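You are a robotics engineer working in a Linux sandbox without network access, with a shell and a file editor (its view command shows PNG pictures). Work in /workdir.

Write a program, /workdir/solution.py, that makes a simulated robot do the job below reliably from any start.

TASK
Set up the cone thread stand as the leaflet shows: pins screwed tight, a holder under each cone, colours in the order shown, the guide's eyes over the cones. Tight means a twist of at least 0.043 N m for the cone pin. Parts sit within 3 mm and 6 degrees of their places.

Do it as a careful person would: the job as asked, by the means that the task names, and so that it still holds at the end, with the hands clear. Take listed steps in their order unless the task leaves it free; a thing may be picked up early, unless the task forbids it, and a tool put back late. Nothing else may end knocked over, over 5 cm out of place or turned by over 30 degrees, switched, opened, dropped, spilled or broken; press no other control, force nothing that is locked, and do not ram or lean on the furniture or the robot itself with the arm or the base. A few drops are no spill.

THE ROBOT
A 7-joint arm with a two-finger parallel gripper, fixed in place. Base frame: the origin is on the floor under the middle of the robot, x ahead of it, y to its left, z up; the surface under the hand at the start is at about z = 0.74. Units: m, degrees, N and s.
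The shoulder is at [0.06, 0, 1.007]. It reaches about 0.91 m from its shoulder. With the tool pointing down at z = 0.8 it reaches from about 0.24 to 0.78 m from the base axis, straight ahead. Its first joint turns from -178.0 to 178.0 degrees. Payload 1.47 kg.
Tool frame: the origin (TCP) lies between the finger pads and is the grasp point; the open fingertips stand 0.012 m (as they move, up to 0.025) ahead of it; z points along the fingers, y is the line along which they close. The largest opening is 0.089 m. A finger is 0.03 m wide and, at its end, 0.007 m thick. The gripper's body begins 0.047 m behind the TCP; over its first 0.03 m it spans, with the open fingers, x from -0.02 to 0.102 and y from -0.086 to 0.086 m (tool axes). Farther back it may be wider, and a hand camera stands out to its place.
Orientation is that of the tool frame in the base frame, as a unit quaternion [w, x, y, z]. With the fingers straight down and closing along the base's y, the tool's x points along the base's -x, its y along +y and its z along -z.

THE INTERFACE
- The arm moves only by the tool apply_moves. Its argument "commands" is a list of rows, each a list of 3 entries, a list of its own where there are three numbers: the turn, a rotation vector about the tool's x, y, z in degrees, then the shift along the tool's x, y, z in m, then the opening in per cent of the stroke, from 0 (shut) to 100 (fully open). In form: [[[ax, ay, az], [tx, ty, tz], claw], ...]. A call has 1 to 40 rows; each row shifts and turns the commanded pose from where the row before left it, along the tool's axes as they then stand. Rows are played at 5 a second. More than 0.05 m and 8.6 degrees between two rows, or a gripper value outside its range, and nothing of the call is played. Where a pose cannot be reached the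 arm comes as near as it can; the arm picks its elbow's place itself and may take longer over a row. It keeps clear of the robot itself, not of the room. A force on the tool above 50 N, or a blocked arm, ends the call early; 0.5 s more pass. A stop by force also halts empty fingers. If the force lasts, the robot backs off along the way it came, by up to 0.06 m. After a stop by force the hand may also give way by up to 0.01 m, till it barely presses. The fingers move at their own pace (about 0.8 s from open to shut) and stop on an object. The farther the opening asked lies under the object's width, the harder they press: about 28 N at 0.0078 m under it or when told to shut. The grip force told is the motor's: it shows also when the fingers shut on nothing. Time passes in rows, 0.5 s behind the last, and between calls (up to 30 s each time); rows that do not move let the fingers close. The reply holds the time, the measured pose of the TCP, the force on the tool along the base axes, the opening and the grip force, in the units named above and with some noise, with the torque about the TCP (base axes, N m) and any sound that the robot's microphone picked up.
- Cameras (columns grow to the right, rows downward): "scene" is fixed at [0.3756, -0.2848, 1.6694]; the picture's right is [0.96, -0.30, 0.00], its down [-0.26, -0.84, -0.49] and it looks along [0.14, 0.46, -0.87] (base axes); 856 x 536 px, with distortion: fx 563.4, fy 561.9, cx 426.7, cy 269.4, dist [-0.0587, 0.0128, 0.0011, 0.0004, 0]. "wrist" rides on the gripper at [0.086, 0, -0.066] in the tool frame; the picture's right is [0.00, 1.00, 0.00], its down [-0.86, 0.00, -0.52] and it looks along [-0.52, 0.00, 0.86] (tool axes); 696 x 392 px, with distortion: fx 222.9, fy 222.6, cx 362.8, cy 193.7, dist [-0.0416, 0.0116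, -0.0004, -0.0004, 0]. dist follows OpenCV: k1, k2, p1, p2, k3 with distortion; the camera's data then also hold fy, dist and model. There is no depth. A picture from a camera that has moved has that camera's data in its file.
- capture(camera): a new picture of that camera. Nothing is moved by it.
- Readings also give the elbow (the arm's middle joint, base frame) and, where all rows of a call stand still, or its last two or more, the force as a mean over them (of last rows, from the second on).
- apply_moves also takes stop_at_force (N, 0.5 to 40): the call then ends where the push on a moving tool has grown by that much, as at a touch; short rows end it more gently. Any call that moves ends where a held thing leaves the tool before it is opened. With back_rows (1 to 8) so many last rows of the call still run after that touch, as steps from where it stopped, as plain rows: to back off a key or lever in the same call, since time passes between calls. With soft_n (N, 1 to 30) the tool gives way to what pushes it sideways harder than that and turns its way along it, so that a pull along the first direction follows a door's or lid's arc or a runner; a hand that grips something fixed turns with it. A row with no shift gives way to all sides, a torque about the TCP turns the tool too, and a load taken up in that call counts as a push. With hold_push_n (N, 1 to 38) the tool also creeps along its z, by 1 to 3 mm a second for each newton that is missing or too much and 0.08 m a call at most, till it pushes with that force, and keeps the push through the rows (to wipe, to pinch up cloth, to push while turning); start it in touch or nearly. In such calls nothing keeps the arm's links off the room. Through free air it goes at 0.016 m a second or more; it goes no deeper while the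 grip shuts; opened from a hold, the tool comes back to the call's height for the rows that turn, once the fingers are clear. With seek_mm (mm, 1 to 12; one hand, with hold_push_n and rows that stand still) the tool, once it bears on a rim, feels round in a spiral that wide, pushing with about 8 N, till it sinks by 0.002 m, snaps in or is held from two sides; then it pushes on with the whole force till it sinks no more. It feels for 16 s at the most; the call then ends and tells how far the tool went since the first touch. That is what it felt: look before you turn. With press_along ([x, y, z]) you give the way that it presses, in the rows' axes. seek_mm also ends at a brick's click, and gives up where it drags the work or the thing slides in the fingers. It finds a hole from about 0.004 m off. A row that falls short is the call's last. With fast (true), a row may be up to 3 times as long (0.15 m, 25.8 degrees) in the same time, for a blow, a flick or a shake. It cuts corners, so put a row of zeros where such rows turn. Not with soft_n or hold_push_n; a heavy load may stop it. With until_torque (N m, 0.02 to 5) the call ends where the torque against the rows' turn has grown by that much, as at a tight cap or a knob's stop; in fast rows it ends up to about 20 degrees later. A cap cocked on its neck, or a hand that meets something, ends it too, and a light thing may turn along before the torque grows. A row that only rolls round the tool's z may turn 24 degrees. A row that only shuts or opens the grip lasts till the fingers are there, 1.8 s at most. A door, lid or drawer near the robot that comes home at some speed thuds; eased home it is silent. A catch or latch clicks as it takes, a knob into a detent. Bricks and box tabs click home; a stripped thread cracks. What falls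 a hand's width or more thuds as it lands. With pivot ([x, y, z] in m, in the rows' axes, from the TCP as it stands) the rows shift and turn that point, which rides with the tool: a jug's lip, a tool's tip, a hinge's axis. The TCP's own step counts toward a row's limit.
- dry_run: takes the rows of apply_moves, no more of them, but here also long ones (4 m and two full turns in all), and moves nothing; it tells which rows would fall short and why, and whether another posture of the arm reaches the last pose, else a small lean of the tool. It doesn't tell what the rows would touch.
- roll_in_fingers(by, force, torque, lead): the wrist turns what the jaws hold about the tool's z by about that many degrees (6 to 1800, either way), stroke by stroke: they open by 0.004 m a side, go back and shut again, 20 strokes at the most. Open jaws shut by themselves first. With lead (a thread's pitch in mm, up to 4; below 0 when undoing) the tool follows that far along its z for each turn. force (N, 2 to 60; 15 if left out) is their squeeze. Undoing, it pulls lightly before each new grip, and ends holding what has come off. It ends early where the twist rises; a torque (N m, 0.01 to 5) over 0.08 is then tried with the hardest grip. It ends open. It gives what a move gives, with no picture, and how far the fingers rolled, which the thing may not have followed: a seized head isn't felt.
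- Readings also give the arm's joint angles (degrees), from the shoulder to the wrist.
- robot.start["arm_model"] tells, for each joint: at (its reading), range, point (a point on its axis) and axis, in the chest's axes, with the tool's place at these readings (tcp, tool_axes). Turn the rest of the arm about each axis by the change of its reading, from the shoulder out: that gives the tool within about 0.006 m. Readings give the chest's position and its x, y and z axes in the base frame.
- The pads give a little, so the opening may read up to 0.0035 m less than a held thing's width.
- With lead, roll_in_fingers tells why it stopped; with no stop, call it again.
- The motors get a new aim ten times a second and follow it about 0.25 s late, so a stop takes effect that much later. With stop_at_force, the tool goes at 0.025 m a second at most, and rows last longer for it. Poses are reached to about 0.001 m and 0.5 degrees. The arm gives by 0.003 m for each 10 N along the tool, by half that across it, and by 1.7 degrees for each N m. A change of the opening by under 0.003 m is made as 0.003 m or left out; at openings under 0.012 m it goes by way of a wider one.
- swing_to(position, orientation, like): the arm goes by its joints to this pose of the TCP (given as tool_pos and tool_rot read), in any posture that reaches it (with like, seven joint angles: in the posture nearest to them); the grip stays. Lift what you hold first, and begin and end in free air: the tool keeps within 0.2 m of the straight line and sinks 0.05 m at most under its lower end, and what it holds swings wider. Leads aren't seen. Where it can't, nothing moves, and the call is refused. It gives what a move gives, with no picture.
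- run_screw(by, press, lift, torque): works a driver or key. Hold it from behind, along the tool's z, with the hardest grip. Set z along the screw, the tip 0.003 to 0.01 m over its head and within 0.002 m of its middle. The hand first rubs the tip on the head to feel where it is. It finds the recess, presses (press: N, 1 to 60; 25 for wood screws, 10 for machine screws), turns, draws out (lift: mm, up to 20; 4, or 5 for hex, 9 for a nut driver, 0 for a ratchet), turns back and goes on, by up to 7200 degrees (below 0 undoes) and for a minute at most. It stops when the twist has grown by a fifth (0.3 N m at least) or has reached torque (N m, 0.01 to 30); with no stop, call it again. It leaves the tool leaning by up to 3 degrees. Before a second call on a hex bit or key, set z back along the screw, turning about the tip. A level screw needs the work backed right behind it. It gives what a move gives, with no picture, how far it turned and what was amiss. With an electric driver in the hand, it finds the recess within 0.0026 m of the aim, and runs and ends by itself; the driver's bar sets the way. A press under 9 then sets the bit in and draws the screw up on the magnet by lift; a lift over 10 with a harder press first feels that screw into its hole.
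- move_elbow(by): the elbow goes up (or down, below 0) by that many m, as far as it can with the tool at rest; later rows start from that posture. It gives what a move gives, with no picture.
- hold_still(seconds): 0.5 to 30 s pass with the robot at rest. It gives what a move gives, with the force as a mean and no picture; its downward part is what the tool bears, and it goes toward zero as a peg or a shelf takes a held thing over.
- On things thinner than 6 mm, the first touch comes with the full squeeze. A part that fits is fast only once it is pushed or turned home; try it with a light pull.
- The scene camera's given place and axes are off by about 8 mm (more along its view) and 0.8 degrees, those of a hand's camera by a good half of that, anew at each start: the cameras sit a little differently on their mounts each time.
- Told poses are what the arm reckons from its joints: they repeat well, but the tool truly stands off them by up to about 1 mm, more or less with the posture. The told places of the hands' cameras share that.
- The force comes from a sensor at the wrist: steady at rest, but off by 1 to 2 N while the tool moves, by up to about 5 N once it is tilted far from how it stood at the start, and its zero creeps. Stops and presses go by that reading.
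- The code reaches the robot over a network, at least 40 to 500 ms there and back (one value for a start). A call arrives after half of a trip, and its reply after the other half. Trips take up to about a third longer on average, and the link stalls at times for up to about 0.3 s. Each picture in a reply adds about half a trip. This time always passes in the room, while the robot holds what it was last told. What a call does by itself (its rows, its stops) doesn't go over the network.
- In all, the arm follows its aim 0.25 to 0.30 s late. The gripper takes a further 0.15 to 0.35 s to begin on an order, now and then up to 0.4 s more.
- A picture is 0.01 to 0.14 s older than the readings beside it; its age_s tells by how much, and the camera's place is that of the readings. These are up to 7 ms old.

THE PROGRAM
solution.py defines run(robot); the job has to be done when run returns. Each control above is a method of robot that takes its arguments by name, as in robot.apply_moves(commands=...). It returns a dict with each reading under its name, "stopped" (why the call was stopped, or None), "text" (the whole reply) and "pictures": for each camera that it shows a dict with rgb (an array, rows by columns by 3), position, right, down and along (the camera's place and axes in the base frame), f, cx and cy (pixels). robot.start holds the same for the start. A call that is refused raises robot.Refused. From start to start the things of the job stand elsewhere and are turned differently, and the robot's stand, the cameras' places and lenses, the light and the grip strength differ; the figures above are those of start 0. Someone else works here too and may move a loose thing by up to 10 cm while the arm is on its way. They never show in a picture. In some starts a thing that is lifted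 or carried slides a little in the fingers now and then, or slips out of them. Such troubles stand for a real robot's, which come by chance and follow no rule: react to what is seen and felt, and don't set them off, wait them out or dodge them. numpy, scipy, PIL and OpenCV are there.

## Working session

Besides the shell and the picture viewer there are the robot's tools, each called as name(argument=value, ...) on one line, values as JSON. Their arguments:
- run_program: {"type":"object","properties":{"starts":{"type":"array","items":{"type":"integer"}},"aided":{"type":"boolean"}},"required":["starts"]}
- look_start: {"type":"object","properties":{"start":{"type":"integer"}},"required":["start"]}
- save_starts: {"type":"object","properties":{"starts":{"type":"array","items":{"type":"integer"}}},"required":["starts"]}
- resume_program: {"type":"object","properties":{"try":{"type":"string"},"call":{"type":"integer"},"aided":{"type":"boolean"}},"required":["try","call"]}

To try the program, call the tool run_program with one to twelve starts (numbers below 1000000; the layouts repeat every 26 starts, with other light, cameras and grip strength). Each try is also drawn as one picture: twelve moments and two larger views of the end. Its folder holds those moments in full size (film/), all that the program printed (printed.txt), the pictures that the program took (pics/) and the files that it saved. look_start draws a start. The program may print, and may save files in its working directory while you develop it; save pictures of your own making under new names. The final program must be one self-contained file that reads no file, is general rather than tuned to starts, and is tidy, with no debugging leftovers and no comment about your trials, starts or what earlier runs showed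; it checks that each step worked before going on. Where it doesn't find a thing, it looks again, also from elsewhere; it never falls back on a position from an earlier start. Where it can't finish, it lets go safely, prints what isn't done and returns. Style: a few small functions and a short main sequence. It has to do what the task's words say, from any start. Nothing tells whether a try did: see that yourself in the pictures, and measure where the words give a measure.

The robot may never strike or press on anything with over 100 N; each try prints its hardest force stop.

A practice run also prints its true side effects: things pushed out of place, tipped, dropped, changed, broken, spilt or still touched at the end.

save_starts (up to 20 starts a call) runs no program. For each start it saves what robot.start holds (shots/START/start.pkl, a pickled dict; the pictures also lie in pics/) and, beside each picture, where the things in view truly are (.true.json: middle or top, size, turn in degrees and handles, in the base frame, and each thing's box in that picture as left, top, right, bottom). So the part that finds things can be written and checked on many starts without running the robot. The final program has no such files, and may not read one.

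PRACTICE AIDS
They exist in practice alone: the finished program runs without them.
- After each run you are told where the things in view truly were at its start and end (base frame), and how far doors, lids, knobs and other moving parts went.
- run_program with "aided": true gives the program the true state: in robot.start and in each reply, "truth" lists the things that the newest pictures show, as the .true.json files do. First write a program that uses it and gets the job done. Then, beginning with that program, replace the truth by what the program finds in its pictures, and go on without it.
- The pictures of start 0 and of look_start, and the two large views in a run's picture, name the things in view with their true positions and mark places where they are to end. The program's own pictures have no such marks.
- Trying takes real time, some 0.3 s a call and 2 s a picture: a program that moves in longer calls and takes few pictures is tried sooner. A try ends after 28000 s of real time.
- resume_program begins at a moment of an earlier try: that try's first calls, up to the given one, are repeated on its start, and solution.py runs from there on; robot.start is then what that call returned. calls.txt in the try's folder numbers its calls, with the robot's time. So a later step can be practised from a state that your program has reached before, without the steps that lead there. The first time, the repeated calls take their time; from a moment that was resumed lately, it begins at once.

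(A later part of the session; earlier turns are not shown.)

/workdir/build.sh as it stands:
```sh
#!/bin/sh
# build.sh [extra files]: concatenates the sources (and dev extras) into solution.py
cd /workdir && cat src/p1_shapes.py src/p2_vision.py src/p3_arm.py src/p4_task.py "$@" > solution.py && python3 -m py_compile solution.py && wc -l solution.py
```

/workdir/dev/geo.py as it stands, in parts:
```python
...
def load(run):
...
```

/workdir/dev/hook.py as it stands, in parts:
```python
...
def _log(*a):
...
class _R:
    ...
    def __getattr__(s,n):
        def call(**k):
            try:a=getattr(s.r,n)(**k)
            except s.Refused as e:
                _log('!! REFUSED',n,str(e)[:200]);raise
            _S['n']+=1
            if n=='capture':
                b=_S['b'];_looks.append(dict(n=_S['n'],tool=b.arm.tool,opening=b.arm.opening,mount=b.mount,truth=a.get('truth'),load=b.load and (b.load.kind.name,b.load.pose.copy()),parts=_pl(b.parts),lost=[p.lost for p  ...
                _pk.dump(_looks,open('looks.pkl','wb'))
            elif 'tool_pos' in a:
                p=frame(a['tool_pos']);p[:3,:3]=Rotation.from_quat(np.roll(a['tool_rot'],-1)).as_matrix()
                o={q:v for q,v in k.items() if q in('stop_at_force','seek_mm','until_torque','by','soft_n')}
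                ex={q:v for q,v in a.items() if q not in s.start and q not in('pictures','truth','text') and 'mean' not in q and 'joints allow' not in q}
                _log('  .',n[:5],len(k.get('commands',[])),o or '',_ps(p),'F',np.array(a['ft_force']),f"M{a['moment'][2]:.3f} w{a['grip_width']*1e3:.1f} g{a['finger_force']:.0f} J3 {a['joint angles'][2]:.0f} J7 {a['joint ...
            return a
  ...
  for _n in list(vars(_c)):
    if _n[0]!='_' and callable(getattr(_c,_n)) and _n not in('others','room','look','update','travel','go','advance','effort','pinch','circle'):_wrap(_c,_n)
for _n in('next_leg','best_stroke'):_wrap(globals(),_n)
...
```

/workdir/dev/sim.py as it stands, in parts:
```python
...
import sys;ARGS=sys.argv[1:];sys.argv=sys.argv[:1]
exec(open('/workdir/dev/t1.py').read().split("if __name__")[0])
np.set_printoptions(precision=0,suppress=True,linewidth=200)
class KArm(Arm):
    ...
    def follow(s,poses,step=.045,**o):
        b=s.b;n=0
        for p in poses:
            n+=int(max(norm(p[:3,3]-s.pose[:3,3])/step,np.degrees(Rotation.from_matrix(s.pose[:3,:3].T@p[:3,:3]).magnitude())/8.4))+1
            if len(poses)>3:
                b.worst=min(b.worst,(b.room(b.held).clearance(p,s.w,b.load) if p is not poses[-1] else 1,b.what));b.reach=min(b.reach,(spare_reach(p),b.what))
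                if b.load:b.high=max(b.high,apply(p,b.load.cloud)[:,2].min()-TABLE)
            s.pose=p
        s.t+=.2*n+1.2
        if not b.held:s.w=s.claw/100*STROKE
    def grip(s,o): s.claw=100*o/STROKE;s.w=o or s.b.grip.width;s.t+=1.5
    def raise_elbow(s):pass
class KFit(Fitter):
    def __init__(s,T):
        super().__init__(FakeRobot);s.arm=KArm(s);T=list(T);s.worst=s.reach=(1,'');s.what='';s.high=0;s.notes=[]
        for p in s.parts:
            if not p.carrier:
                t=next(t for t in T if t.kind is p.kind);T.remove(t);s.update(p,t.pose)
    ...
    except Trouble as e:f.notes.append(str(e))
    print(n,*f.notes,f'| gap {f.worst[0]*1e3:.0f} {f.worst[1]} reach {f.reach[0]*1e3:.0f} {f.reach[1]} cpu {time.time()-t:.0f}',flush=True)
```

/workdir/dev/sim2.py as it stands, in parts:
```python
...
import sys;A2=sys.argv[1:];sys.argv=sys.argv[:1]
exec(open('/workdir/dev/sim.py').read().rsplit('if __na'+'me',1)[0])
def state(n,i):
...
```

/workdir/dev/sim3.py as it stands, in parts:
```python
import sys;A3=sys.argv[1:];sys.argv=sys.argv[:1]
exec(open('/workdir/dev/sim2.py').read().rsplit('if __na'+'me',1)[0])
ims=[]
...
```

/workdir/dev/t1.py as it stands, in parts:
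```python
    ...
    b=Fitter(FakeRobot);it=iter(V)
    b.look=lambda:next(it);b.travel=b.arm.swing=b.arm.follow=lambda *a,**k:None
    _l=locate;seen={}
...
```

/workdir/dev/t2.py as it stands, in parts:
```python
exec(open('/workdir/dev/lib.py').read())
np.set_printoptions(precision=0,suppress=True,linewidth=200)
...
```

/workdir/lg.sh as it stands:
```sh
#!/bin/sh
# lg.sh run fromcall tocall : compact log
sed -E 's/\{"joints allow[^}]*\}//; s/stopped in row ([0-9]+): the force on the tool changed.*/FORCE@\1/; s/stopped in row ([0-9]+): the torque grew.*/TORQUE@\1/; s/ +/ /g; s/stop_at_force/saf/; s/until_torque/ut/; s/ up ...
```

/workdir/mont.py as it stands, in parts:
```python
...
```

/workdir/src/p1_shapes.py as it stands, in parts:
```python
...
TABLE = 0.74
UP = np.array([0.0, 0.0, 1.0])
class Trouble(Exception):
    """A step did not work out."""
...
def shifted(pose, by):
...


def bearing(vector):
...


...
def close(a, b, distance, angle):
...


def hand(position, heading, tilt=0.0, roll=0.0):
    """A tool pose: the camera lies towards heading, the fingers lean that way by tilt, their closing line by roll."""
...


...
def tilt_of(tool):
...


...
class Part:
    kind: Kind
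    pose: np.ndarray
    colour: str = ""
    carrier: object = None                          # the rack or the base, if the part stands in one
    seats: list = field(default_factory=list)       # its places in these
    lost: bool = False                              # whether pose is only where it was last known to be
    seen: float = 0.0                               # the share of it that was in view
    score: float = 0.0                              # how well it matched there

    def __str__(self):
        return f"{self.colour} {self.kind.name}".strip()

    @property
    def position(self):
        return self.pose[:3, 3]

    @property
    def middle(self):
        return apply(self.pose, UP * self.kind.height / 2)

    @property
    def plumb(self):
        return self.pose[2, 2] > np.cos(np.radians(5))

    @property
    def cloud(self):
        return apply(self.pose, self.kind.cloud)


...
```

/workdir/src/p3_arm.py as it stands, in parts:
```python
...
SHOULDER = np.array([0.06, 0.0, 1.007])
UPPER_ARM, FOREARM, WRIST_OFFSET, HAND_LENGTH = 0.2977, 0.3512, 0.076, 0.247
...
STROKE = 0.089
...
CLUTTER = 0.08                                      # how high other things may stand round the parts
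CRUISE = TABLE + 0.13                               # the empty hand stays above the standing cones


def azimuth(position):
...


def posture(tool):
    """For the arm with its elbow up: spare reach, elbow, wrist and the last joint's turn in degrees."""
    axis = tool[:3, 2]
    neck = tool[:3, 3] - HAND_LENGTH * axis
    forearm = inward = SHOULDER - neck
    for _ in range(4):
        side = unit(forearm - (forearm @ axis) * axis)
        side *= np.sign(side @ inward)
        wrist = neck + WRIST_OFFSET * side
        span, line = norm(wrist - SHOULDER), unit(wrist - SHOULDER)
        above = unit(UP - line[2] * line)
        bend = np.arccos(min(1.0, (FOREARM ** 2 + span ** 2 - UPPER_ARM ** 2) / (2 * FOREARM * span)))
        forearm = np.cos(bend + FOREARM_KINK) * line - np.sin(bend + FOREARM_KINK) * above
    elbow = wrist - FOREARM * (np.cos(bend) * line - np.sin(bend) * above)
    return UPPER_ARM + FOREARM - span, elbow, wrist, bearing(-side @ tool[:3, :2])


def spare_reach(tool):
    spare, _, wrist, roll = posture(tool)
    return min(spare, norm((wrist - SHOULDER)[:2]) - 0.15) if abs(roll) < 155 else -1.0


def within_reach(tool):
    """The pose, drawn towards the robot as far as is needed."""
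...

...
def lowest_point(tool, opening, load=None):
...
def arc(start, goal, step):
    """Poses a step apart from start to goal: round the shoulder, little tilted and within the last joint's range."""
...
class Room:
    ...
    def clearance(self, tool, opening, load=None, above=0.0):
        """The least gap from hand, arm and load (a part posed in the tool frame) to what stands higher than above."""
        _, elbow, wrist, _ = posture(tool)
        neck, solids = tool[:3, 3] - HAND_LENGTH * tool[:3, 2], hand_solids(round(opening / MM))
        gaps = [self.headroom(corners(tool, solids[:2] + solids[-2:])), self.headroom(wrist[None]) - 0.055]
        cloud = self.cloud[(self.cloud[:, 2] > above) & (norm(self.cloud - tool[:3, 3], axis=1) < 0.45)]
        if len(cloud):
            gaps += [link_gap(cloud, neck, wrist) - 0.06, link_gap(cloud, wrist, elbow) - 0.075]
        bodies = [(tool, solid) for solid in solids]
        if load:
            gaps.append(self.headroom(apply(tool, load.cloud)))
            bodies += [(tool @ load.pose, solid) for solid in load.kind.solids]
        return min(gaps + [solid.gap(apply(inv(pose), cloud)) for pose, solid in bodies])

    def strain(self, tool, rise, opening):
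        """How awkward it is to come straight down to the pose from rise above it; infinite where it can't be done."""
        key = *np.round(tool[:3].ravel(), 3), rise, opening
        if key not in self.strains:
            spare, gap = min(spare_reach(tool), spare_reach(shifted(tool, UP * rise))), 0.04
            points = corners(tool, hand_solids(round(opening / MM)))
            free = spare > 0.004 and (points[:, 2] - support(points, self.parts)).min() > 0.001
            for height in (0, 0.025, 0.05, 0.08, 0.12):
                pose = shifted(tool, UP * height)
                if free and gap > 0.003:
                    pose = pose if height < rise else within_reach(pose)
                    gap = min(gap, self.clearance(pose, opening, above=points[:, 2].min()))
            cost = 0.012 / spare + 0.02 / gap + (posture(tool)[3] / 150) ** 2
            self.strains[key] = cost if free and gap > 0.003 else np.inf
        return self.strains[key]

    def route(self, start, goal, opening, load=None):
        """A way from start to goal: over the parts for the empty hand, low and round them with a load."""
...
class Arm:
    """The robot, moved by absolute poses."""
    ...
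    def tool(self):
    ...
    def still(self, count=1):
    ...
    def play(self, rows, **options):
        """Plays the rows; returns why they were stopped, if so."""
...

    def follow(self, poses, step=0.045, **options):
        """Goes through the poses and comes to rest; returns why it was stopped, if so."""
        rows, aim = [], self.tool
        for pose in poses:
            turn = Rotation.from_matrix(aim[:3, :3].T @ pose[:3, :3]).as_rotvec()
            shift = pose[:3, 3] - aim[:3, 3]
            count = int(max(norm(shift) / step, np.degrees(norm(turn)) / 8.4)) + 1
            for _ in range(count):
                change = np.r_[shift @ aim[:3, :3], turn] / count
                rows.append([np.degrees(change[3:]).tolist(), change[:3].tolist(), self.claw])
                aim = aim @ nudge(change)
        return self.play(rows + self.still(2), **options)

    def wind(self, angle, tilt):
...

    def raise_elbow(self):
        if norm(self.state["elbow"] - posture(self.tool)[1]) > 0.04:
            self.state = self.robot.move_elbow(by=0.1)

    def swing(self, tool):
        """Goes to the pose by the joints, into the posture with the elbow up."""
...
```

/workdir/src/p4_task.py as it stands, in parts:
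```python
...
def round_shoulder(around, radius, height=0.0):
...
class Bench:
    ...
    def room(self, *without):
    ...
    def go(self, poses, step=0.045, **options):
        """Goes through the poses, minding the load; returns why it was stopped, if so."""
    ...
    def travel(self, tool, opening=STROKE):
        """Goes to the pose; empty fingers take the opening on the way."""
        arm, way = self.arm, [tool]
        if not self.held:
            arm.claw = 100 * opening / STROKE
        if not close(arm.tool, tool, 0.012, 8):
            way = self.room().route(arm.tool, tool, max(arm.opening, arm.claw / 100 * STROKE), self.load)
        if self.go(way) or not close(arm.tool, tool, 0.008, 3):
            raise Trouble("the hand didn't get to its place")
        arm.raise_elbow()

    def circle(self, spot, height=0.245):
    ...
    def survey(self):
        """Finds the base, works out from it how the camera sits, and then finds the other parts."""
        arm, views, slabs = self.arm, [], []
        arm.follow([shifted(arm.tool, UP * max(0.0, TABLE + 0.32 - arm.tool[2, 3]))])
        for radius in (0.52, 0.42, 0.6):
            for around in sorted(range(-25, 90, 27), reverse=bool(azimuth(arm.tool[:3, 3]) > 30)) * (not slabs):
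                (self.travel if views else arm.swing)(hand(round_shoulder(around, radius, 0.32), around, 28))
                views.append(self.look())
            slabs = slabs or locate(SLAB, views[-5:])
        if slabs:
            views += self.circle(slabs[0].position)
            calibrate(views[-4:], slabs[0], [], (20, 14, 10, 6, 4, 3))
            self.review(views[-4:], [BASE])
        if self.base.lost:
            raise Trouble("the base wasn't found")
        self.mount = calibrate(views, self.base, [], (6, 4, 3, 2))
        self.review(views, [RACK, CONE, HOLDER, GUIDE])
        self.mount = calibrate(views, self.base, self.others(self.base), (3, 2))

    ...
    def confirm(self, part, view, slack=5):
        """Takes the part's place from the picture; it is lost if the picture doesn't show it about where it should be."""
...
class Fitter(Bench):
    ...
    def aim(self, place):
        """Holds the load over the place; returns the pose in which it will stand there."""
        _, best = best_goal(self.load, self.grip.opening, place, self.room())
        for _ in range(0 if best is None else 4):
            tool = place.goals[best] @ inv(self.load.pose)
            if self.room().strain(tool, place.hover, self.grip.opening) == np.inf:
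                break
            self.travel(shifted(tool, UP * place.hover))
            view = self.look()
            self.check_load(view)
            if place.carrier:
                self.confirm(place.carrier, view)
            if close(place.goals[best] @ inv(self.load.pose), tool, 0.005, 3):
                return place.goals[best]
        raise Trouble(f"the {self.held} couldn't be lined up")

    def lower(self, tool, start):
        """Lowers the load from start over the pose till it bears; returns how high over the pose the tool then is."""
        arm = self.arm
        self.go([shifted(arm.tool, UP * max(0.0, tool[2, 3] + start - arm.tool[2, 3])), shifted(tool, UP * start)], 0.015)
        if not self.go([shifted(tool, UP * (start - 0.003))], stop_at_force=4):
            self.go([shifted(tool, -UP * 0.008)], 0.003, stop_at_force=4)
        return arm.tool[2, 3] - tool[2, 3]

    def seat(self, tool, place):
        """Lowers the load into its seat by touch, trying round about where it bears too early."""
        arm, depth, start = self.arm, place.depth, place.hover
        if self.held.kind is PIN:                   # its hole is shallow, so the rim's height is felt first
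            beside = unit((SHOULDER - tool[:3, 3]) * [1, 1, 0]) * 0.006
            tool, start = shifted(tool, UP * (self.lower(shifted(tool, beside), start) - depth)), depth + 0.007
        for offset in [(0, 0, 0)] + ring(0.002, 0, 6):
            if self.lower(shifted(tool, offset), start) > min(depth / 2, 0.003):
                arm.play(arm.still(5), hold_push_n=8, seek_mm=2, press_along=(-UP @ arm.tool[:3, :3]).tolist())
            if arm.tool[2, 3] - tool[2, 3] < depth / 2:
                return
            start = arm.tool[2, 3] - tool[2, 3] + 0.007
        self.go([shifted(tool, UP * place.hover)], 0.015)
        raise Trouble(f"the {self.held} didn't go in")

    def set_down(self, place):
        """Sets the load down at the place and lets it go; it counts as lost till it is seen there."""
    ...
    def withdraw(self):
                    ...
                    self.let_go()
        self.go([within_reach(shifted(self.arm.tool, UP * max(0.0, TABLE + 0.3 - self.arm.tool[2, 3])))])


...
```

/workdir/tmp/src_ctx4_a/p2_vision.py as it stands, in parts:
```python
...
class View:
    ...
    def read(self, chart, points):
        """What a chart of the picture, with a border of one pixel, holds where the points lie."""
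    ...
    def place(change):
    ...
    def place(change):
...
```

```bash
cd /workdir && ./lg.sh 024_start6 22 63 260; cat tmp/o7.txt | grep -v "^ok"; grep -c "^ok" tmp/o7.txt
```

```text
 71.8 #22 . move_ 0 {'by': 0.1} [131.6 520. 871.6] h59.7 t-0.1 F [-0.1 0. -0.1] M0.000 w38.3 g0 J3 32 J7 31 {'out of reach, approached as far as the arm can': 'row 1'}
 73.0 #23 review .
 73.0 #23 -> [] cpu0.8
 73.0 #23 confirm rack[181.4 569.2 740. ] y45.0
 73.0 #23 -> rack[182.4 569.1 740. ] y44.8 0.98
 73.0 #24 . 3 [132.8 519.5 865. ] h59.8 t0.2 F [-0.2 -0.6 0. ] M-0.010 w38.3 g0 J3 32 J7 32 
 76.0 #25 . 4 {'saf': 8} [133.1 519.6 815.6] h59.8 t0.2 F [-0.2 -0.1 -0.1] M0.000 w38.3 g0 J3 30 J7 34 
 79.3 #26 . 1 [132.2 520. 815.8] h59.7 t-0.2 F [-2.4 1.5 0.1] M-0.010 w10.0 g24 J3 30 J7 34 
 81.0 #27 . 5 [132.8 520.1 845.5] h59.7 t-0.2 F [ 0.1 -0.3 -0.9] M0.000 w10.0 g24 J3 31 J7 33 
 82.9 #27 set_down place[212.2 382.7 755. ]
 82.9 #27 aim place[212.2 382.7 755. ]
 82.9 #28 . 6 [174.4 463. 870.8] h63.9 t0.1 F [ 0.1 0.2 -0.7] M0.000 w10.0 g24 J3 33 J7 17 
 85.5 #28 DROP at 4 of 9 height 60
 85.5 #29 . 3 [185.9 443.1 856.3] h65.3 t-0.2 F [ 0.1 0.1 -0.4] M-0.010 w21.6 g0 J3 32 J7 14 
 87.0 #30 . 3 [185.3 443.1 886.3] h65.3 t-0.2 F [ 0.3 0.2 -0.5] M0.000 w21.6 g0 J3 33 J7 12 
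 88.6 #31 . 1 [185.3 443.1 886.2] h65.3 t-0.2 F [ 0.2 0.3 -0.5] M-0.010 w0.0 g19 J3 33 J7 12 
 90.3 #32 . 2 [185.3 443.1 886.1] h65.3 t-0.2 F [ 0.1 0.1 -0.3] M-0.010 w0.0 g20 J3 33 J7 12 
 91.7 #32 let_go
 91.7 #33 . 1 [185.3 443.1 886.2] h65.3 t-0.2 F [ 0.1 0.2 -0.6] M-0.010 w38.1 g0 J3 33 J7 12 
 93.6 #34 . 4 [186.1 442.8 941.4] h65.3 t-0.2 F [ 0.1 0.3 -0.3] M-0.010 w38.1 g0 J3 33 J7 9 
 95.3 #34 !! TROUBLE the pin slipped out 0.98
 95.3 #34 search pin[185.5 443.1 814.3] y65.3 LOST
 95.3 #34 scan pin[185.5 443.1 814.3] y65.3 LOST [185.4 443.2 855. ]
 95.3 #35 . 21 [185.9 443.5 985. ] h-60.8 t-0.1 F [ 0.2 -0.2 -0.5] M-0.010 w88.8 g0 J3 35 J7 134 
 100.4 #37 . 16 [185.9 443.2 985.1] h29.1 t0.1 F [ 0.2 0.2 -0.1] M0.000 w88.8 g0 J3 33 J7 44 
 105.2 #39 . 16 [186.3 443.3 985.4] h119.1 t0.1 F [0.4 0.2 0. ] M0.000 w88.8 g0 J3 31 J7 -46 
 109.8 #41 . 16 [185.4 443.2 985.5] h-150.8 t-0.1 F [0. 0.1 0.1] M0.010 w88.8 g0 J3 30 J7 -136 
 114.6 #42 review . .
 114.6 #42 -> [] cpu9.1
 114.6 #42 -> pin[190. 433.4 764.1] y-108.4 up90 LOST score 0.61 mid [179.7 394. 764.1] [([0.179, 0.395, 0.763], 90)] cpu10.8
 114.6 #42 -> pin[190. 433.4 764.1] y-108.4 up90 None
 114.6 #42 next_leg pin[190. 433.4 764.1] y-108.4 up90 place[212.2 382.7 755. ]
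 114.6 #42 -> ['grip(turn180 t30 L46 o38 s0 c12.1)', 'place[212.2 382.7 755. ]'] cpu3.5
 114.6 #42 take pin[190. 433.4 764.1] y-108.4 up90 grip(turn180 t30 L46 o38 s0 c12.1)
 114.6 #42 reach_round pin[190. 433.4 764.1] y-108.4 up90 grip(turn180 t30 L46 o38 s0 c12.1)
 114.6 #43 . 23 [171.2 363.8 845. ] h75.5 t30.0 F [ 0.2 0.2 -0.3] M0.020 w37.5 g0 J3 32 J7 -67 
 135.2 #44 review .
 135.2 #44 -> [] cpu0.6
 135.2 #45 . 3 [171.9 363.7 840.4] h75.6 t29.6 F [ 0. 0.4 -0.6] M0.000 w37.5 g0 J3 32 J7 -68 
 137.9 #46 . 4 {'saf': 8} [172.2 363.5 790.5] h75.1 t29.8 F [-0.1 0. -0.6] M0.010 w37.5 g0 J3 100 J7 -100 
 141.9 #47 . 1 [172.2 363.5 790.4] h75.1 t30.2 F [-0.2 0.2 -0.5] M-0.020 w10.0 g24 J3 99 J7 -101 
 143.8 #48 . 5 [171.9 363.6 820.1] h75.1 t30.2 F [ 0.3 0.4 -1.1] M0.020 w10.0 g24 J3 73 J7 -98 
 145.7 #48 set_down place[212.2 382.7 755. ]
 145.7 #48 aim place[212.2 382.7 755. ]
 145.7 #49 . 30 [222.5 359.4 847.8] h-66.0 t-59.3 F [-0.6 0.3 -1. ] M-0.070 w10.0 g24 J3 86 J7 -51 
 153.6 #50 . move_ 0 {'by': 0.1} [222.7 359.4 847.8] h-66.0 t-59.3 F [-0.4 0.4 -0.8] M-0.050 w10.0 g24 J3 77 J7 -81 {'out of reach, approached as far as the arm can': 'row 1'}
 155.2 #51 check_load
 155.2 #51 -> load moved [1.6 0.8 0. ] lean 0.4 y-1.8 [0.51, 0.62, 0.66, 0.57, 0.39, 0.36, 0.53, 0.49, 0.45, 0.48] [([0.213, 0.385, 0.816], [0.775, 0.857], 2)] est mid [213.8 384. 816.2]
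 155.2 #51 confirm base[262.4 447.9 740. ] y39.0
 155.2 #51 !! TROUBLE the base isn't where it was 0.24
 155.2 #51 search base[262.4 447.9 740. ] y39.0 LOST
 155.2 #51 scan base[262.4 447.9 740. ] y39.0 LOST [262.4 447.9 764. ]
 155.2 #52 . 15 [262.6 446.8 985.9] h-69.4 t-0.3 F [-0.1 0.4 -0.9] M-0.010 w10.0 g24 J3 52 J7 -24 
 160.2 #53 . move_ 0 {'by': 0.1} [263. 447.5 986.1] h-69.4 t-0.3 F [ 0. 0.3 -1.1] M-0.010 w10.0 g24 J3 41 J7 -29 {'out of reach, approached as far as the arm can': 'row 1'}
 161.5 #55 . 22 [261.8 447.3 985. ] h20.6 t0.1 F [ 0. -0.4 -0.7] M-0.010 w10.0 g24 J3 64 J7 -109 
 167.5 #56 . move_ 0 {'by': 0.1} [262.3 447.9 985.2] h20.6 t0.1 F [-0.2 -0.1 -1. ] M-0.010 w10.0 g24 J3 43 J7 -118 {'out of reach, approached as far as the arm can': 'row 1'}
 169.0 #58 . 22 [259.7 446.2 856.8] h109.4 t0.3 F [-0.2 0.5 -0.4] M-0.010 w0.0 g19 J3 95 J7 -175 stopped in row 18: the held thing left the tool; the commanded pose is now the measured one {'out of reach, approached as far as the arm can': 'row 17 (row 17: joi
 174.2 #58 let_go
 174.2 #59 . 1 [259.7 446.3 856.7] h109.3 t0.2 F [ 0. 0. -0.1] M-0.010 w38.1 g0 J3 95 J7 -175 
 176.1 #60 . 4 [258. 445.5 874.8] h109.4 t0.4 F [-0.1 0.4 -0.3] M0.000 w38.1 g0 J3 95 J7 -176 {'out of reach, approached as far as the arm can': 'row 1 (row 1: joint 6, 7 at its end (1 is at the shoulder); short by 0.01 m and 0.0 degrees)'}
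 177.2 #60 !! TROUBLE the pin slipped out 0.24
 177.2 #60 search base[262.4 447.9 740. ] y39.0 LOST
 177.2 #60 scan base[262.4 447.9 740. ] y39.0 LOST [262.4 447.9 764. ]
 177.2 #61 . 18 [257.3 445. 883.1] h109.0 t0.4 F [-0.1 -0.2 -0.5] M-0.010 w88.3 g0 J3 95 J7 -175 {'out of reach, approached as far as the arm can': 'row 3 (row 3: joint 6, 7 at its end (1 is at the shoulder); short by 0.009 m and 7.0 degrees)'}
 179.4 #61 !! TROUBLE the hand didn't get to its place 0.24
 179.4 #61 search base[262.4 447.9 740. ] y39.0 LOST
 179.4 #61 scan base[262.4 447.9 740. ] y39.0 LOST [262.4 447.9 764. ]
 179.4 #62 . 18 [255.3 443.7 890. ] h109.0 t0.6 F [ 0. 0. -0.2] M0.000 w88.3 g0 J3 94 J7 -176 {'out of reach, approached as far as the arm can': 'row 3 (row 3: joint 6, 7 at its end (1 is at the shoulder); short by 0.009 m and 7.0 degrees)'}
 180.9 #62 !! TROUBLE the hand didn't get to its place 0.24
 180.9 #62 search base[262.4 447.9 740. ] y39.0 LOST
 180.9 #62 scan base[262.4 447.9 740. ] y39.0 LOST [262.4 447.9 764. ]
 180.9 #63 . 17 [254.6 443. 897.4] h108.4 t1.1 F [-0.3 -0.1 -0.3] M0.000 w88.3 g0 J3 95 J7 -175 {'out of reach, approached as far as the arm can': 'row 2 (row 2: joint 6, 7 at its end (1 is at the shoulder); short by 0.008 m and 7.0 degrees)'}
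 182.3 #63 !! TROUBLE the hand didn't get to its place 0.24
 182.3 #63 search base[262.4 447.9 740. ] y39.0 LOST
 182.3 #63 scan base[262.4 447.9 740. ] y39.0 LOST [262.4 447.9 764. ]
BAD 16.1 cone 95 fallen | -0.00 [-129 333 29.] 6 y-156 2s
BAD 16.2 cone 0 fallen | 0.80 [ 39 55 -23.] 97 y3 7s
30
```

```bash
cd /workdir && python3 - <<'EOF'
import pickle
s=pickle.load(open('shots/6/start.pkl','rb'))
m=s['arm_model']
print(m)
print(s['joint angles'],s['elbow'])
EOF
head -c 600 runs/024_start6/calls.txt; sed -n 44,50p runs/024_start6/calls.txt | cut -c1-300; grep -rh -i "dry" dev/*.py runs/*/printed.txt | head -8 | cut -c1-600; grep -o "joints allow[^}]*" runs/*/printed.txt | head -3 | cut -c1-400; grep "#58 \|#60 " runs/024_start6/log.txt | cut -c150-700
```

```text
{'at': [84.53, 0.89, 0.87, 106.39, 0.02, 72.59, -94.56], 'range': [[-175.0, 175.0], [-116.0, 118.0], [-175.0, 175.0], [-3.0, 181.0], [-175.0, 175.0], [-95.0, 178.0], [-175.0, 175.0]], 'point': [[0.06, 0.0, 0.0], [0.06, 0.0, 0.0], [0.0604, 0.0045, 0.293], [0.0646, 0.0568, 0.2922], [0.0927, 0.4058, 0.2645], [0.0927, 0.4058, 0.2645], [0.0988, 0.4818, 0.1676]], 'axis': [[0.0, 0.0, 1.0], [-0.9954, 0.0954, 0.0], [0.0015, 0.0154, 0.9999], [-0.9968, 0.0802, 0.0002], [0.0765, 0.9518, -0.2969], [-0.9968, 0.0803, 0.0006], [-0.0004, 0.0024, -1.0]], 'slides': [False, False, False, False, False, False, False], 'tcp': [0.0987, 0.4821, 0.0178], 'tool_axes': [[-1.0, 0.0008, 0.0004], [0.0008, 1.0, 0.0024], [-0.0004, 0.0024, -1.0]]}
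[84.5, 0.9, 0.9, 106.4, 0.0, 72.6, -94.6] [0.0651, 0.0569, 1.299]
1 1.4 s apply_moves
2 4.1 s swing_to
3 5.4 s apply_moves
4 5.8 s capture
5 9.1 s apply_moves
6 9.5 s capture
7 12.8 s apply_moves
8 13.1 s capture
9 16.5 s apply_moves
10 16.8 s capture
11 20.2 s apply_moves
12 20.6 s capture
13 27.5 s apply_moves
14 27.8 s capture
15 32.2 s apply_moves
16 32.5 s capture
17 36.9 s apply_moves
18 37.2 s capture
19 41.6 s apply_moves
20 41.9 s capture
21 71.8 s apply_moves
22 73.0 s move_elbow
23 73.4 s capture
24 76.0 s apply_moves
25 79.3 s apply_moves
26 81.0 s apply_moves
27 82.9 s apply_moves
28 85.5 s apply_moves
29 87.0 s apply_moves
30 88.6 s apply_moves44 135.6 s capture
45 137.9 s apply_moves
46 141.9 s apply_moves
47 143.8 s apply_moves
48 145.7 s apply_moves
49 153.6 s apply_moves
50 155.2 s move_elbow
    h.call('dry_run',commands=[[[0,0,0],[.5,0,0],100]],show=True)
>> dry_run {} 
runs/004_start0/printed.txt:joints allow a turn about the tool's z of: [330.0, -10.0]
runs/004_start0/printed.txt:joints allow a turn about the tool's z of", 'chest position', 'chest axes', 'truth', 'pictures'])
runs/006_start0/printed.txt:joints allow a turn about the tool's z of: [200.0, -210.0]
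the tool; the commanded pose is now the measured one {'out of reach, approached as far as the arm can': 'row 17 (row 17: joint 6, 7 at its end (1 is at the shoulder); short by 0.01 m and 0.0 degrees)', 'stopped in row 18': 'the held thing left the tool; the commanded pose is now the measured one'}

e arm can': 'row 1 (row 1: joint 6, 7 at its end (1 is at the shoulder); short by 0.01 m and 0.0 degrees)'}
```

```bash
cd /workdir && sed -i "s/J3 {a\['joint angles'\]\[2\]:.0f} J7 {a\['joint angles'\]\[6\]:.0f}\"/J\"+','.join('%.0f'%j for j in a['joint angles'])+f\" e{norm(a['elbow']-posture(p)[1])*1e3:.0f}\"/" dev/hook.py && cat > dev/e_arm.py <<'EOF'

def run(robot):
    arm=Arm(robot);arm.claw=43
    def show(t):
        p=posture(arm.tool);print(t,np.round(arm.tool[:3,3],3),np.round(arm.state['joint angles']),'elbow',np.round(arm.state['elbow'],3),'want',np.round(p[1],3),'wrist r,z',round(norm((p[2]-SHOULDER)[:2]),3),round(p[2][2],3),arm.state.get('out of reach, approached as far as the arm can',''))
    def rows(poses):
        keep=arm.play;out=[];arm.play=lambda r,**k:out.extend(r);arm.follow(poses);del arm.play;return out
    show('start')
    r=robot.dry_run(commands=rows([shifted(arm.tool,-UP*.05)]));print({k:v for k,v in r.items() if k!='pictures'})
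    for i in range(5):arm.follow([shifted(arm.tool,-UP*.01)]);show('down')
    arm.follow([shifted(arm.tool,UP*.2)]);show('up')
    for i in range(2):arm.state=robot.move_elbow(by=.1);show('elbow')
    arm.state=robot.move_elbow(by=.3);show('elbow.3')
    t=hand([.26,.447,1.05],-70);arm.follow(arc(arm.tool,t,.04));show('far')
    for i in range(2):arm.state=robot.move_elbow(by=.1);show('elbow')
    t2=hand([.26,.447,1.05],-160)
    r=robot.dry_run(commands=rows([t2]));print({k:v for k,v in r.items() if k!='pictures'})
    t0=arm.state['t'];arm.swing(arm.tool);show('swing');print(arm.state['t']-t0)
    r=robot.dry_run(commands=rows([hand([.6,.7,1.05],-70)]));print({k:v for k,v in r.items() if k!='pictures'})
EOF
./build.sh dev/e_arm.py
```

```text
1441 solution.py
```

resume_program(try="024_start6", call=45)

```text
start 6: the program ran to its end; ended at 166 s after 17 calls; force stops 0; side effects: none; picture: runs/025_start6/film.png
truly, at the start (base frame, m): cone stand base middle [0.261, 0.448, 0.764], turned 39.0 degrees; cone holder middle [0.523, 0.316, 0.757], turned -96.0 degrees; thread cone middle [0.418, 0.364, 0.79], turned 123.0 degrees; cone holder middle [0.328, 0.3, 0.757], turned 155.0 degrees; thread cone middle [0.388, 0.211, 0.79], turned -12.0 degrees; cone holder middle [0.419, 0.597, 0.757], turned -138.0 degrees; thread cone middle [0.566, 0.399, 0.79], turned 33.0 degrees; square mast middle [0.23, 0.619, 0.834], turned -45.0 degrees; thread guide middle [0.094, 0.639, 0.753], turned 18.0 degrees; cone pin middle [0.131, 0.52, 0.784], turned -45.0 degrees; cone pin middle [0.163, 0.552, 0.784], turned -45.0 degrees; cone pin middle [0.194, 0.583, 0.784], turned -45.0 degrees; binding pack middle [-0.117, 0.711, 0.748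], turned 39.0 degrees; address label middle [0.03, 0.851, 0.815], turned -45.0 degrees
truly, at the end (base frame, m): cone stand base middle [0.261, 0.448, 0.764], turned 39.0 degrees; cone holder middle [0.523, 0.316, 0.757], turned -96.0 degrees; thread cone middle [0.418, 0.364, 0.79], turned 123.0 degrees; cone holder middle [0.328, 0.3, 0.757], turned 155.0 degrees; thread cone middle [0.388, 0.211, 0.79], turned -12.0 degrees; cone holder middle [0.419, 0.597, 0.757], turned -138.0 degrees; thread cone middle [0.566, 0.399, 0.79], turned 33.0 degrees; square mast middle [0.23, 0.619, 0.834], turned -45.0 degrees; thread guide middle [0.094, 0.639, 0.753], turned 18.0 degrees; cone pin middle [0.179, 0.395, 0.763], turned -14.0 degrees; cone pin middle [0.163, 0.552, 0.784], turned -45.0 degrees; cone pin middle [0.194, 0.583, 0.784], turned -45.0 degrees; cone stand leaflet middle [0.539, 0.691, 0.873], turned -44.0 degrees
truly, parts that move: pink mailer right inner wall turns from 90 (shut) to 0 (open) degrees: 0 at the start, 0 to 0 on the way, 0 at the end
0.049 0.027 1.303] want [0.065 0.01  1.305] wrist r,z 0.201 1.009 
down [0.172 0.364 0.82 ] [  59.   -2.   27.  149.  126.   -5. -117.] elbow [0.06  0.046 1.301] want [0.069 0.021 1.304] wrist r,z 0.197 0.999 
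down [0.172 0.364 0.81 ] [  57.    2.   23.  145.  149.   -5. -145.] elbow [0.074 0.059 1.298] want [0.075 0.035 1.302] wrist r,z 0.196 0.989 
down [0.172 0.364 0.8  ] [  64.    4.   14.  144.  159.   -4. -158.] elbow [0.079 0.068 1.296] want [0.08  0.049 1.3  ] wrist r,z 0.195 0.979 
down [0.171 0.364 0.791] [  68.    5.    8.  143.  164.   -2. -164.] elbow [0.083 0.076 1.294] want [0.085 0.064 1.297] wrist r,z 0.195 0.969 
up [0.171 0.364 0.991] [ 46. -42.  26. 156.  34.  38. -28.] elbow [-0.07  -0.101  1.255] want [ 0.018 -0.136  1.268] wrist r,z 0.194 1.169 
elbow [0.171 0.364 0.99 ] [ 51. -41.  22. 157.  29.  36. -24.] elbow [-0.054 -0.108  1.26 ] want [ 0.018 -0.136  1.268] wrist r,z 0.194 1.169 row 1
elbow [0.171 0.364 0.99 ] [ 58. -40.  14. 157.  20.  34. -18.] elbow [-0.028 -0.119  1.265] want [ 0.018 -0.136  1.268] wrist r,z 0.194 1.169 row 1
elbow.3 [0.171 0.364 0.99 ] [ 58. -40.  14. 157.  20.  34. -18.] elbow [-0.029 -0.119  1.265] want [ 0.018 -0.136  1.268] wrist r,z 0.194 1.169 row 1
far [0.26  0.448 1.051] [  4.   5.  65. 100.  -5.  78. 140.] elbow [0.104 0.051 1.297] want [0.086 0.058 1.298] wrist r,z 0.415 1.298 
elbow [0.26  0.448 1.051] [  4.   5.  65. 101.  -5.  78. 139.] elbow [0.104 0.051 1.297] want [0.086 0.058 1.298] wrist r,z 0.415 1.298 row 1
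elbow [0.26  0.448 1.051] [  4.   5.  65. 101.  -5.  78. 139.] elbow [0.104 0.051 1.297] want [0.086 0.058 1.298] wrist r,z 0.415 1.298 row 1
{'stopped': None, 'text': "would fall short: row 8, 9, 10, 11 (row 8: the arm would meet the robot's body; short by 0.0 m and 5.0 degrees; another posture of the arm reaches the last pose)", 'would fall short': "row 8, 9, 10, 11 (row 8: the arm would meet the robot's body; short by 0.0 m and 5.0 degrees; another posture of the arm reaches the last pose)"}
swing [0.26  0.448 1.051] [ 56.   2.  10. 101.  -1.  77. 136.] elbow [0.087 0.057 1.298] want [0.086 0.058 1.298] wrist r,z 0.414 1.298 
3.8999999999999773
{'stopped': None, 'text': 'would fall short: row 5, 6, 7, 8, 9, 10 (row 5: the arm is stretched; short by 0.028 m and 0.0 degrees; no clear posture reaches the last pose from here)', 'would fall short': 'row 5, 6, 7, 8, 9, 10 (row 5: the arm is stretched; short by 0.028 m and 0.0 degrees; no clear posture reaches the last pose from here)'}
```

```bash
cd /workdir && cat > dev/ed.py <<'EOF'
def edit(p,*pairs):
    p='/workdir/'+p;s=open(p).read()
    for a,b in pairs:
        assert s.count(a)==1,(p,a,s.count(a))
        s=s.replace(a,b)
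    open(p,'w').write(s)
P1,P2,P3,P4='src/p1_shapes.py','src/p2_vision.py','src/p3_arm.py','src/p4_task.py'
EOF
python3 - <<'EOF'
import sys;sys.path.insert(0,'dev')
from ed import *
edit(P3,
('''    """For the arm with its elbow up: spare reach, elbow, wrist and the last joint's turn in degrees."""''',
'''    """For the arm with its elbow up: spare reach, elbow, wrist, the last joint's turn and the wrist's bend."""'''),
('''        side *= np.sign(side @ inward)
        wrist = neck + WRIST_OFFSET * side
''','''        sense = np.sign(side @ inward)
        wrist = neck + WRIST_OFFSET * sense * side
'''),
('''    return UPPER_ARM + FOREARM - span, elbow, wrist, bearing(-side @ tool[:3, :2])
''','''    return (UPPER_ARM + FOREARM - span, elbow, wrist, bearing(-sense * side @ tool[:3, :2]),
            sense * np.degrees(np.arccos(np.clip(-forearm @ axis, -1, 1))))
'''),
("spare, _, wrist, roll = posture(tool)","spare, _, wrist, turn, _ = posture(tool)"),
("if abs(roll) < 155","if abs(turn) < 155"),
("_, elbow, wrist, _ = posture(tool)","elbow, wrist = posture(tool)[1:3]"),
('''            cost = 0.012 / spare + 0.02 / gap + (posture(tool)[3] / 150) ** 2
''','''            turn, bend = posture(tool)[3:]          # a nearly straight wrist may flip over
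            cost = 0.012 / spare + 0.02 / gap + (turn / 150) ** 2 + np.clip(8 - bend / 3, 0, 6)
'''),
('''    def follow(self, poses, step=0.045, **options):
        """Goes through the poses and comes to rest; returns why it was stopped, if so."""
        rows, aim = [], self.tool
''','''    def rows(self, poses, step=0.045, turn_step=8.4):
        rows, aim = [], self.tool
'''),
("np.degrees(norm(turn)) / 8.4","np.degrees(norm(turn)) / turn_step"),
('''        return self.play(rows + self.still(2), **options)
''','''        return rows

    def follow(self, poses, step=0.045, **options):
        """Goes through the poses and comes to rest; returns why it was stopped, if so."""
        return self.play(self.rows(poses, step) + self.still(2), **options)

    def can_follow(self, poses):
        sample = poses[::-1][::len(poses) // 41 + 1][::-1]
        return not self.robot.dry_run(commands=self.rows(sample, 1, 180)).get("would fall short")
'''),
('''    def raise_elbow(self):
        if norm(self.state["elbow"] - posture(self.tool)[1]) > 0.04:
            self.state = self.robot.move_elbow(by=0.1)
''','''    @property
    def flipped(self):
        return abs(self.state["joint angles"][4]) > 90 and abs(tilt_of(self.tool)) < 20

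    def raise_elbow(self):
        if norm(self.state["elbow"] - posture(self.tool)[1]) > 0.04:
            self.state = self.robot.move_elbow(by=0.1)
'''),
)
edit(P4,
('''        arm, way = self.arm, [tool]
        if not self.held:
            arm.claw = 100 * opening / STROKE
        if not close(arm.tool, tool, 0.012, 8):
            way = self.room().route(arm.tool, tool, max(arm.opening, arm.claw / 100 * STROKE), self.load)
        if self.go(way) or not close(arm.tool, tool, 0.008, 3):
            raise Trouble("the hand didn't get to its place")
        arm.raise_elbow()
''','''        arm = self.arm
        if not self.held:
            arm.claw = 100 * opening / STROKE
        for last in (False, True):
            near = close(arm.tool, tool, 0.012, 8)
            way = [tool] if near else self.room().route(arm.tool, tool, max(arm.opening, opening * (not self.held)), self.load)
            if arm.can_follow(way) and not self.go(way) and close(arm.tool, tool, 0.008, 3) and not arm.flipped:
                return arm.raise_elbow()
            if not last:
                self.untangle(azimuth(tool[:3, 3]))
        raise Trouble("the hand didn't get to its place")

    def lift(self):
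        """Raises the hand over all that stands on the table."""
        self.go([within_reach(shifted(self.arm.tool, UP * max(0.0, ALOFT - lowest_point(self.arm.tool, 0, self.load))))])

    def untangle(self, around):
        """Brings the arm into its plain posture, high over the table."""
        self.lift()
        tool = hand(round_shoulder(around, 0.45), around)
        self.arm.swing(shifted(tool, UP * (ALOFT + 0.05 - lowest_point(tool, 0, self.load))))
'''),
('''        arm.follow([shifted(arm.tool, UP * max(0.0, TABLE + 0.32 - arm.tool[2, 3]))])
''','''        self.lift()
'''),
('''        self.go([within_reach(shifted(self.arm.tool, UP * max(0.0, TABLE + 0.3 - self.arm.tool[2, 3])))])
''','''        self.lift()
'''),
('''            if place.carrier:
                self.confirm(place.carrier, view)
''','''            if place.carrier and tilt_of(tool) > -35:   # else the camera sees it edge on
                self.confirm(place.carrier, view)
'''),
)
edit(P3,('''CRUISE = TABLE + 0.13                               # the empty hand stays above the standing cones
''','''CRUISE = TABLE + 0.13                               # the empty hand stays above the standing cones
ALOFT = TABLE + 0.29                                # above the leaflet
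'''))
edit('dev/sim.py',("    def raise_elbow(s):pass","    def raise_elbow(s):pass\n    flipped=False\n    def can_follow(s,p):return True"),
("if b.load:b.high","b.bend=min(b.bend,posture(p)[4])\n                if b.load:b.high"),("s.high=0;s.notes=[]","s.high=0;s.notes=[];s.bend=99"),("cpu {time","bend {f.bend:.0f} cpu {time"))
edit('dev/sim2.py',("cpu {time","bend {f.bend:.0f} cpu {time"))
edit('dev/hook.py',("            _S['n']+=1\n","            _S['n']+=1\n            if n=='dry_run' and a.get('would fall short'):_log('!! DRY',a['text'][:230])\n"),("'advance','effort'","'advance','lift','effort'"))
edit('dev/t1.py',("b.travel=b.arm.swing=","b.travel=b.lift=b.arm.swing="))
EOF
export OMP_NUM_THREADS=1; timeout 550 python3 dev/sim.py 0 1 3 8 9 15 17 18 21 > tmp/o1.txt 2>&1 & timeout 550 python3 dev/sim2.py pin:90:8 cone:95:8 holder:106:8 mast:90:8 > tmp/o2.txt 2>&1; wait; cat tmp/o1.txt tmp/o2.txt | cut -c1-200 | sed 's/P.*~[0-9t]* H.* C[0-9:/]* M/M/'
```

```text
0 M60:14/16 G30:16/23 | gap 20 mast reach 30 holder bend -176 cpu 35
1 M30:15/15 G:16/23 | gap 21 pin reach 6 pin bend -176 cpu 32
3 M30:15/8 G60s:30/23 | gap 20 purple cone reach 13 mast bend -178 cpu 31
8 M45:11/13 G60:15/23 | gap 20 purple cone reach 15 guide bend -175 cpu 35
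9 M15:14/15 G30:16/23 | gap 20 pin reach 10 pin bend -177 cpu 34
15 M60:14/16 G-15:16/15>table-15 G30:9/23 | gap 21 holder reach 15 mast bend -176 cpu 57
17 M:14/8 G45:19/23 | gap 20 guide reach 15 guide bend -175 cpu 36
18 M60:14/16 G30:17/23 | gap 21 cream cone reach 12 guide bend -174 cpu 33
21 M30:15/8 G45s:15/22>table45 G:15/23 | gap 20 purple cone reach 5 pin bend -176 cpu 55
pin:90:8 0 L22.1 r0.49 rel15   FAIL there is no way to tak gap 1000 reach 1000 bend 99 cpu 1
pin:90:8 1 L12.1 r0.53 rel122   P-15L28:22/5 gap 22 reach 70 bend -154 cpu 5
pin:90:8 2 L21.0 r0.60 rel-175   P45L28:13/7 gap 26 reach 182 bend -172 cpu 3
pin:90:8 3 L21.0 r0.63 rel116   P45L28:21/6 gap 22 reach 133 bend -165 cpu 3
pin:90:8 4 L18.2 r0.73 rel102   P-15L46:24/7 gap 20 reach 6 bend -113 cpu 2
pin:90:8 5 L17.2 r0.57 rel169   P45L46:10/9 gap 22 reach -1000 bend -175 cpu 4
pin:90:8 6 L11.1 r0.45 rel40   FAIL there is no way to tak gap 1000 reach 1000 bend 99 cpu 2
pin:90:8 7 L24.1 r0.42 rel-112   P30L46n:32/8 gap 23 reach 140 bend -158 cpu 3
cone:95:8 0 L22.7 r0.66 rel-52   C-15r15L15:26/3>table72 C45:5/12 gap 25 reach 18 bend -176 cpu 5
cone:95:8 1 L12.7 r0.41 rel165   C-30r-30L15:16/5>table58 C45:5/12 gap 21 reach -1000 bend -175 cpu 7
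cone:95:8 2 L21.6 r0.64 rel-167   C45r15L58:10/4>table-42 C45:5/12 gap 27 reach 107 bend -175 cpu 6
cone:95:8 3 L21.6 r0.61 rel149   C45r15L58:11/4>table-42 C45:5/12 gap 27 reach 107 bend -175 cpu 7
cone:95:8 4 L18.8 r0.55 rel-47   C-30L58:12/4>table57 C45:6/12 gap 26 reach 35 bend -174 cpu 6
cone:95:8 5 L17.8 r0.44 rel-70   C-30r15L58:17/5>table57 C45:6/12 gap 22 reach 166 bend -177 cpu 5
cone:95:8 6 L11.7 r0.41 rel-75   C-30L58:12/5>table57 C45:6/14 gap 24 reach 148 bend -177 cpu 7
cone:95:8 7 L24.7 r0.64 rel86   C-30L35:14/4>table57 C45:6/14 gap 23 reach 46 bend -174 cpu 8
holder:106:8 0 L22.4 r0.51 rel-30   H-15r14L11:15/5>table57 H30:6/12 gap 24 reach 100 bend -174 cpu 4
holder:106:8 1 L12.4 r0.57 rel-92   H30r-14L11:19/6>table-42 H45:7/12 gap 21 reach 120 bend -163 cpu 4
holder:106:8 2 L21.3 r0.44 rel-164   Hr-29L11:19/5>table-2 H30L11:13/3>table-41 H30:5/12 gap 26 reach 114 bend -172 cpu 29
holder:106:8 3 L21.3 r0.49 rel125   H30r14L11:17/9>table-42 H30:7/12 gap 22 reach 123 bend -172 cpu 4
holder:106:8 4 L18.5 r0.60 rel-45   Hr-29L11:33/9>table73 H45:6/12 gap 21 reach 18 bend -173 cpu 3
holder:106:8 5 L17.5 r0.43 rel-86   H-15L11:11/3>table56 H30:10/12 gap 23 reach 100 bend -174 cpu 4
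holder:106:8 6 L11.4 r0.59 rel-33   H-15r14L11:16/5>table57 H30:4/12 gap 21 reach 56 bend -176 cpu 4
holder:106:8 7 L24.4 r0.53 rel87   HL11:19/11>table-0 H-30L11:16/3>table41 H30:14/12 gap 20 reach 15 bend -168 cpu 29
mast:90:8 0 L22.9 r0.62 rel-125   M45L5:19/9>table45 M-30L110:8/15 gap 20 reach 123 bend -177 cpu 22
mast:90:8 1 L12.9 r0.54 rel127   FAIL there is no way to tak gap 1000 reach 1000 bend 99 cpu 0
mast:90:8 2 L21.9 r0.67 rel-50   M30L75:15/15>table30 M-15L145:19/16 gap 23 reach 68 bend -171 cpu 38
mast:90:8 3 L21.9 r0.73 rel162   M30L5:15/15>table30 M45L110:16/15 gap 23 reach 35 bend -178 cpu 36
mast:90:8 4 L18.9 r0.68 rel145   M-15L145:14/16 gap 23 reach 35 bend -168 cpu 3
mast:90:8 5 L17.9 r0.56 rel169   M-30L110:8/15 gap 23 reach -1000 bend -173 cpu 3
mast:90:8 6 L11.9 r0.37 rel-101   M-30L145n:21/8 gap 24 reach 45 bend -168 cpu 2
mast:90:8 7 L24.9 r0.55 rel169   M30L145:18/16 gap 25 reach 131 bend -172 cpu 3
```

```bash
cd /workdir && python3 - <<'EOF'
import sys;sys.path.insert(0,'dev')
from ed import *
edit(P3,("    forearm = inward = SHOULDER - neck\n","    forearm = outward = neck - SHOULDER\n"),
("        sense = np.sign(side @ inward)\n        wrist = neck + WRIST_OFFSET * sense * side\n","        sense = np.sign(side @ outward)\n        wrist = neck - WRIST_OFFSET * sense * side\n"),
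("bearing(-sense * side @ tool[:3, :2])","bearing(sense * side @ tool[:3, :2])"),
("np.clip(-forearm @ axis, -1, 1)","np.clip(forearm @ axis, -1, 1)"))
exec(open('/workdir/dev/lib.py').read())
for t in (hand([.172,.364,.991],75.6,29.6),hand([.172,.364,.84],75.6,29.6),hand([.172,.364,.79],75.6,29.6),hand([.26,.448,1.051],-70)):print(posture(t)[3:])
EOF
export OMP_NUM_THREADS=1; timeout 550 python3 dev/sim.py 0 1 3 8 9 15 17 18 21 > tmp/o1.txt 2>&1 & timeout 550 python3 dev/sim2.py pin:90:6 cone:95:6 holder:106:6 mast:90:6 > tmp/o2.txt 2>&1; wait; cat tmp/o1.txt tmp/o2.txt | cut -c1-200 | sed 's/P.*~[0-9t]* H.* C[0-9:/]* M/M/'
```

```text
(np.float64(6.038740707987263), np.float64(31.315833754900616))
(np.float64(-40.02313326157994), np.float64(-9.431429520128402))
(np.float64(-2.217709270077696), np.float64(-21.913717224319047))
(np.float64(-135.94265054998826), np.float64(77.27167171097699))
0 M15:2/8 G30:4/23 | gap 21 holder reach 36 mast bend 22 cpu 37
1 M30:3/15 G:4/23 | gap 23 pin reach 6 pin bend 28 cpu 37
3 M30:3/8 G60s:18/23 | gap 22 pin reach 13 mast bend 19 cpu 35
8 M15:2/15 G45:13/23 | gap 20 purple cone reach 15 guide bend 11 cpu 38
9 M15:2/15 G30:4/23 | gap 20 pin reach 10 pin bend 17 cpu 36
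15 M15:2/8 G15:3/15>table15 G15:3/23 | gap 21 holder reach 15 mast bend 23 cpu 44
17 M:2/8 G45:7/23 | gap 20 guide reach 15 guide bend 32 cpu 38
18 M30:4/8 G30:5/23 | gap 20 cream cone reach 12 guide bend 12 cpu 34
21 M30:3/8 G45s:10/15>table45 G:2/23 | gap 22 holder reach 5 pin bend 9 cpu 41
pin:90:6 0 L22.1 r0.49 rel15   FAIL there is no way to tak gap 1000 reach 1000 bend 99 cpu 1
pin:90:6 1 L12.1 r0.53 rel122   P-15L28:10/5 gap 22 reach 70 bend 26 cpu 5
pin:90:6 2 L21.0 r0.60 rel-175   P-30L28:17/7 gap 24 reach -1000 bend 9 cpu 3
pin:90:6 3 L21.0 r0.63 rel116   P45L28:14/6 gap 22 reach 133 bend 21 cpu 3
pin:90:6 4 L18.2 r0.73 rel102   P-15L46:12/7 gap 20 reach 6 bend 67 cpu 2
pin:90:6 5 L17.2 r0.57 rel169   P45L46:15/8 gap 24 reach 54 bend -35 cpu 4
cone:95:6 0 L22.7 r0.66 rel-52   C-15r15L15:14/3>table72 C:1/12 gap 25 reach 18 bend 35 cpu 5
cone:95:6 1 L12.7 r0.41 rel165   C-15r-30L35:16/5>table73 C:1/12 gap 21 reach -1000 bend 14 cpu 6
cone:95:6 2 L21.6 r0.64 rel-167   C-30r-15L58:10/4>table57 C:1/12 gap 27 reach -1000 bend 24 cpu 6
cone:95:6 3 L21.6 r0.61 rel149   C-15L58:8/3>table72 C:1/12 gap 27 reach 102 bend 29 cpu 6
cone:95:6 4 L18.8 r0.55 rel-47   C-30L58:7/4>table57 C:1/12 gap 28 reach 35 bend 38 cpu 7
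cone:95:6 5 L17.8 r0.44 rel-70   C-30r15L58:11/5>table57 C:2/12 gap 22 reach 21 bend 27 cpu 6
holder:106:6 0 L22.4 r0.51 rel-30   H-15r14L11:10/6>table57 H:3/12 gap 24 reach 118 bend 32 cpu 5
holder:106:6 1 L12.4 r0.57 rel-92   H30r-14L11:11/5>table-42 H:3/12 gap 21 reach 48 bend 29 cpu 4
holder:106:6 2 L21.3 r0.44 rel-164   Hr-29L11:7/6>table-2 H30L11:7/3>table-41 H15:3/12 gap 21 reach 114 bend 20 cpu 22
holder:106:6 3 L21.3 r0.49 rel125   H-15L11:9/11>table56 H:3/12 gap 22 reach 93 bend 23 cpu 4
holder:106:6 4 L18.5 r0.60 rel-45   Hr-29L11:21/9>table73 H15:3/12 gap 21 reach 18 bend 35 cpu 3
holder:106:6 5 L17.5 r0.43 rel-86   H-15L11:6/3>table56 H15:3/12 gap 21 reach 105 bend 13 cpu 4
mast:90:6 0 L22.9 r0.62 rel-125   ML5:9/8>table0 M-15L145:7/8 gap 24 reach 47 bend 33 cpu 20
mast:90:6 1 L12.9 r0.54 rel127   FAIL there is no way to tak gap 1000 reach 1000 bend 99 cpu 0
mast:90:6 2 L21.9 r0.67 rel-50   M15L75:9/15>table15 M-30L145:7/14 gap 22 reach 61 bend 25 cpu 31
mast:90:6 3 L21.9 r0.73 rel162   M15L40:9/15>table15 M-30L145:7/12 gap 22 reach 21 bend 25 cpu 30
mast:90:6 4 L18.9 r0.68 rel145   M-15L145:9/15 gap 23 reach 28 bend 36 cpu 4
mast:90:6 5 L17.9 r0.56 rel169   M45L110:15/8 gap 24 reach 133 bend -34 cpu 2
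```

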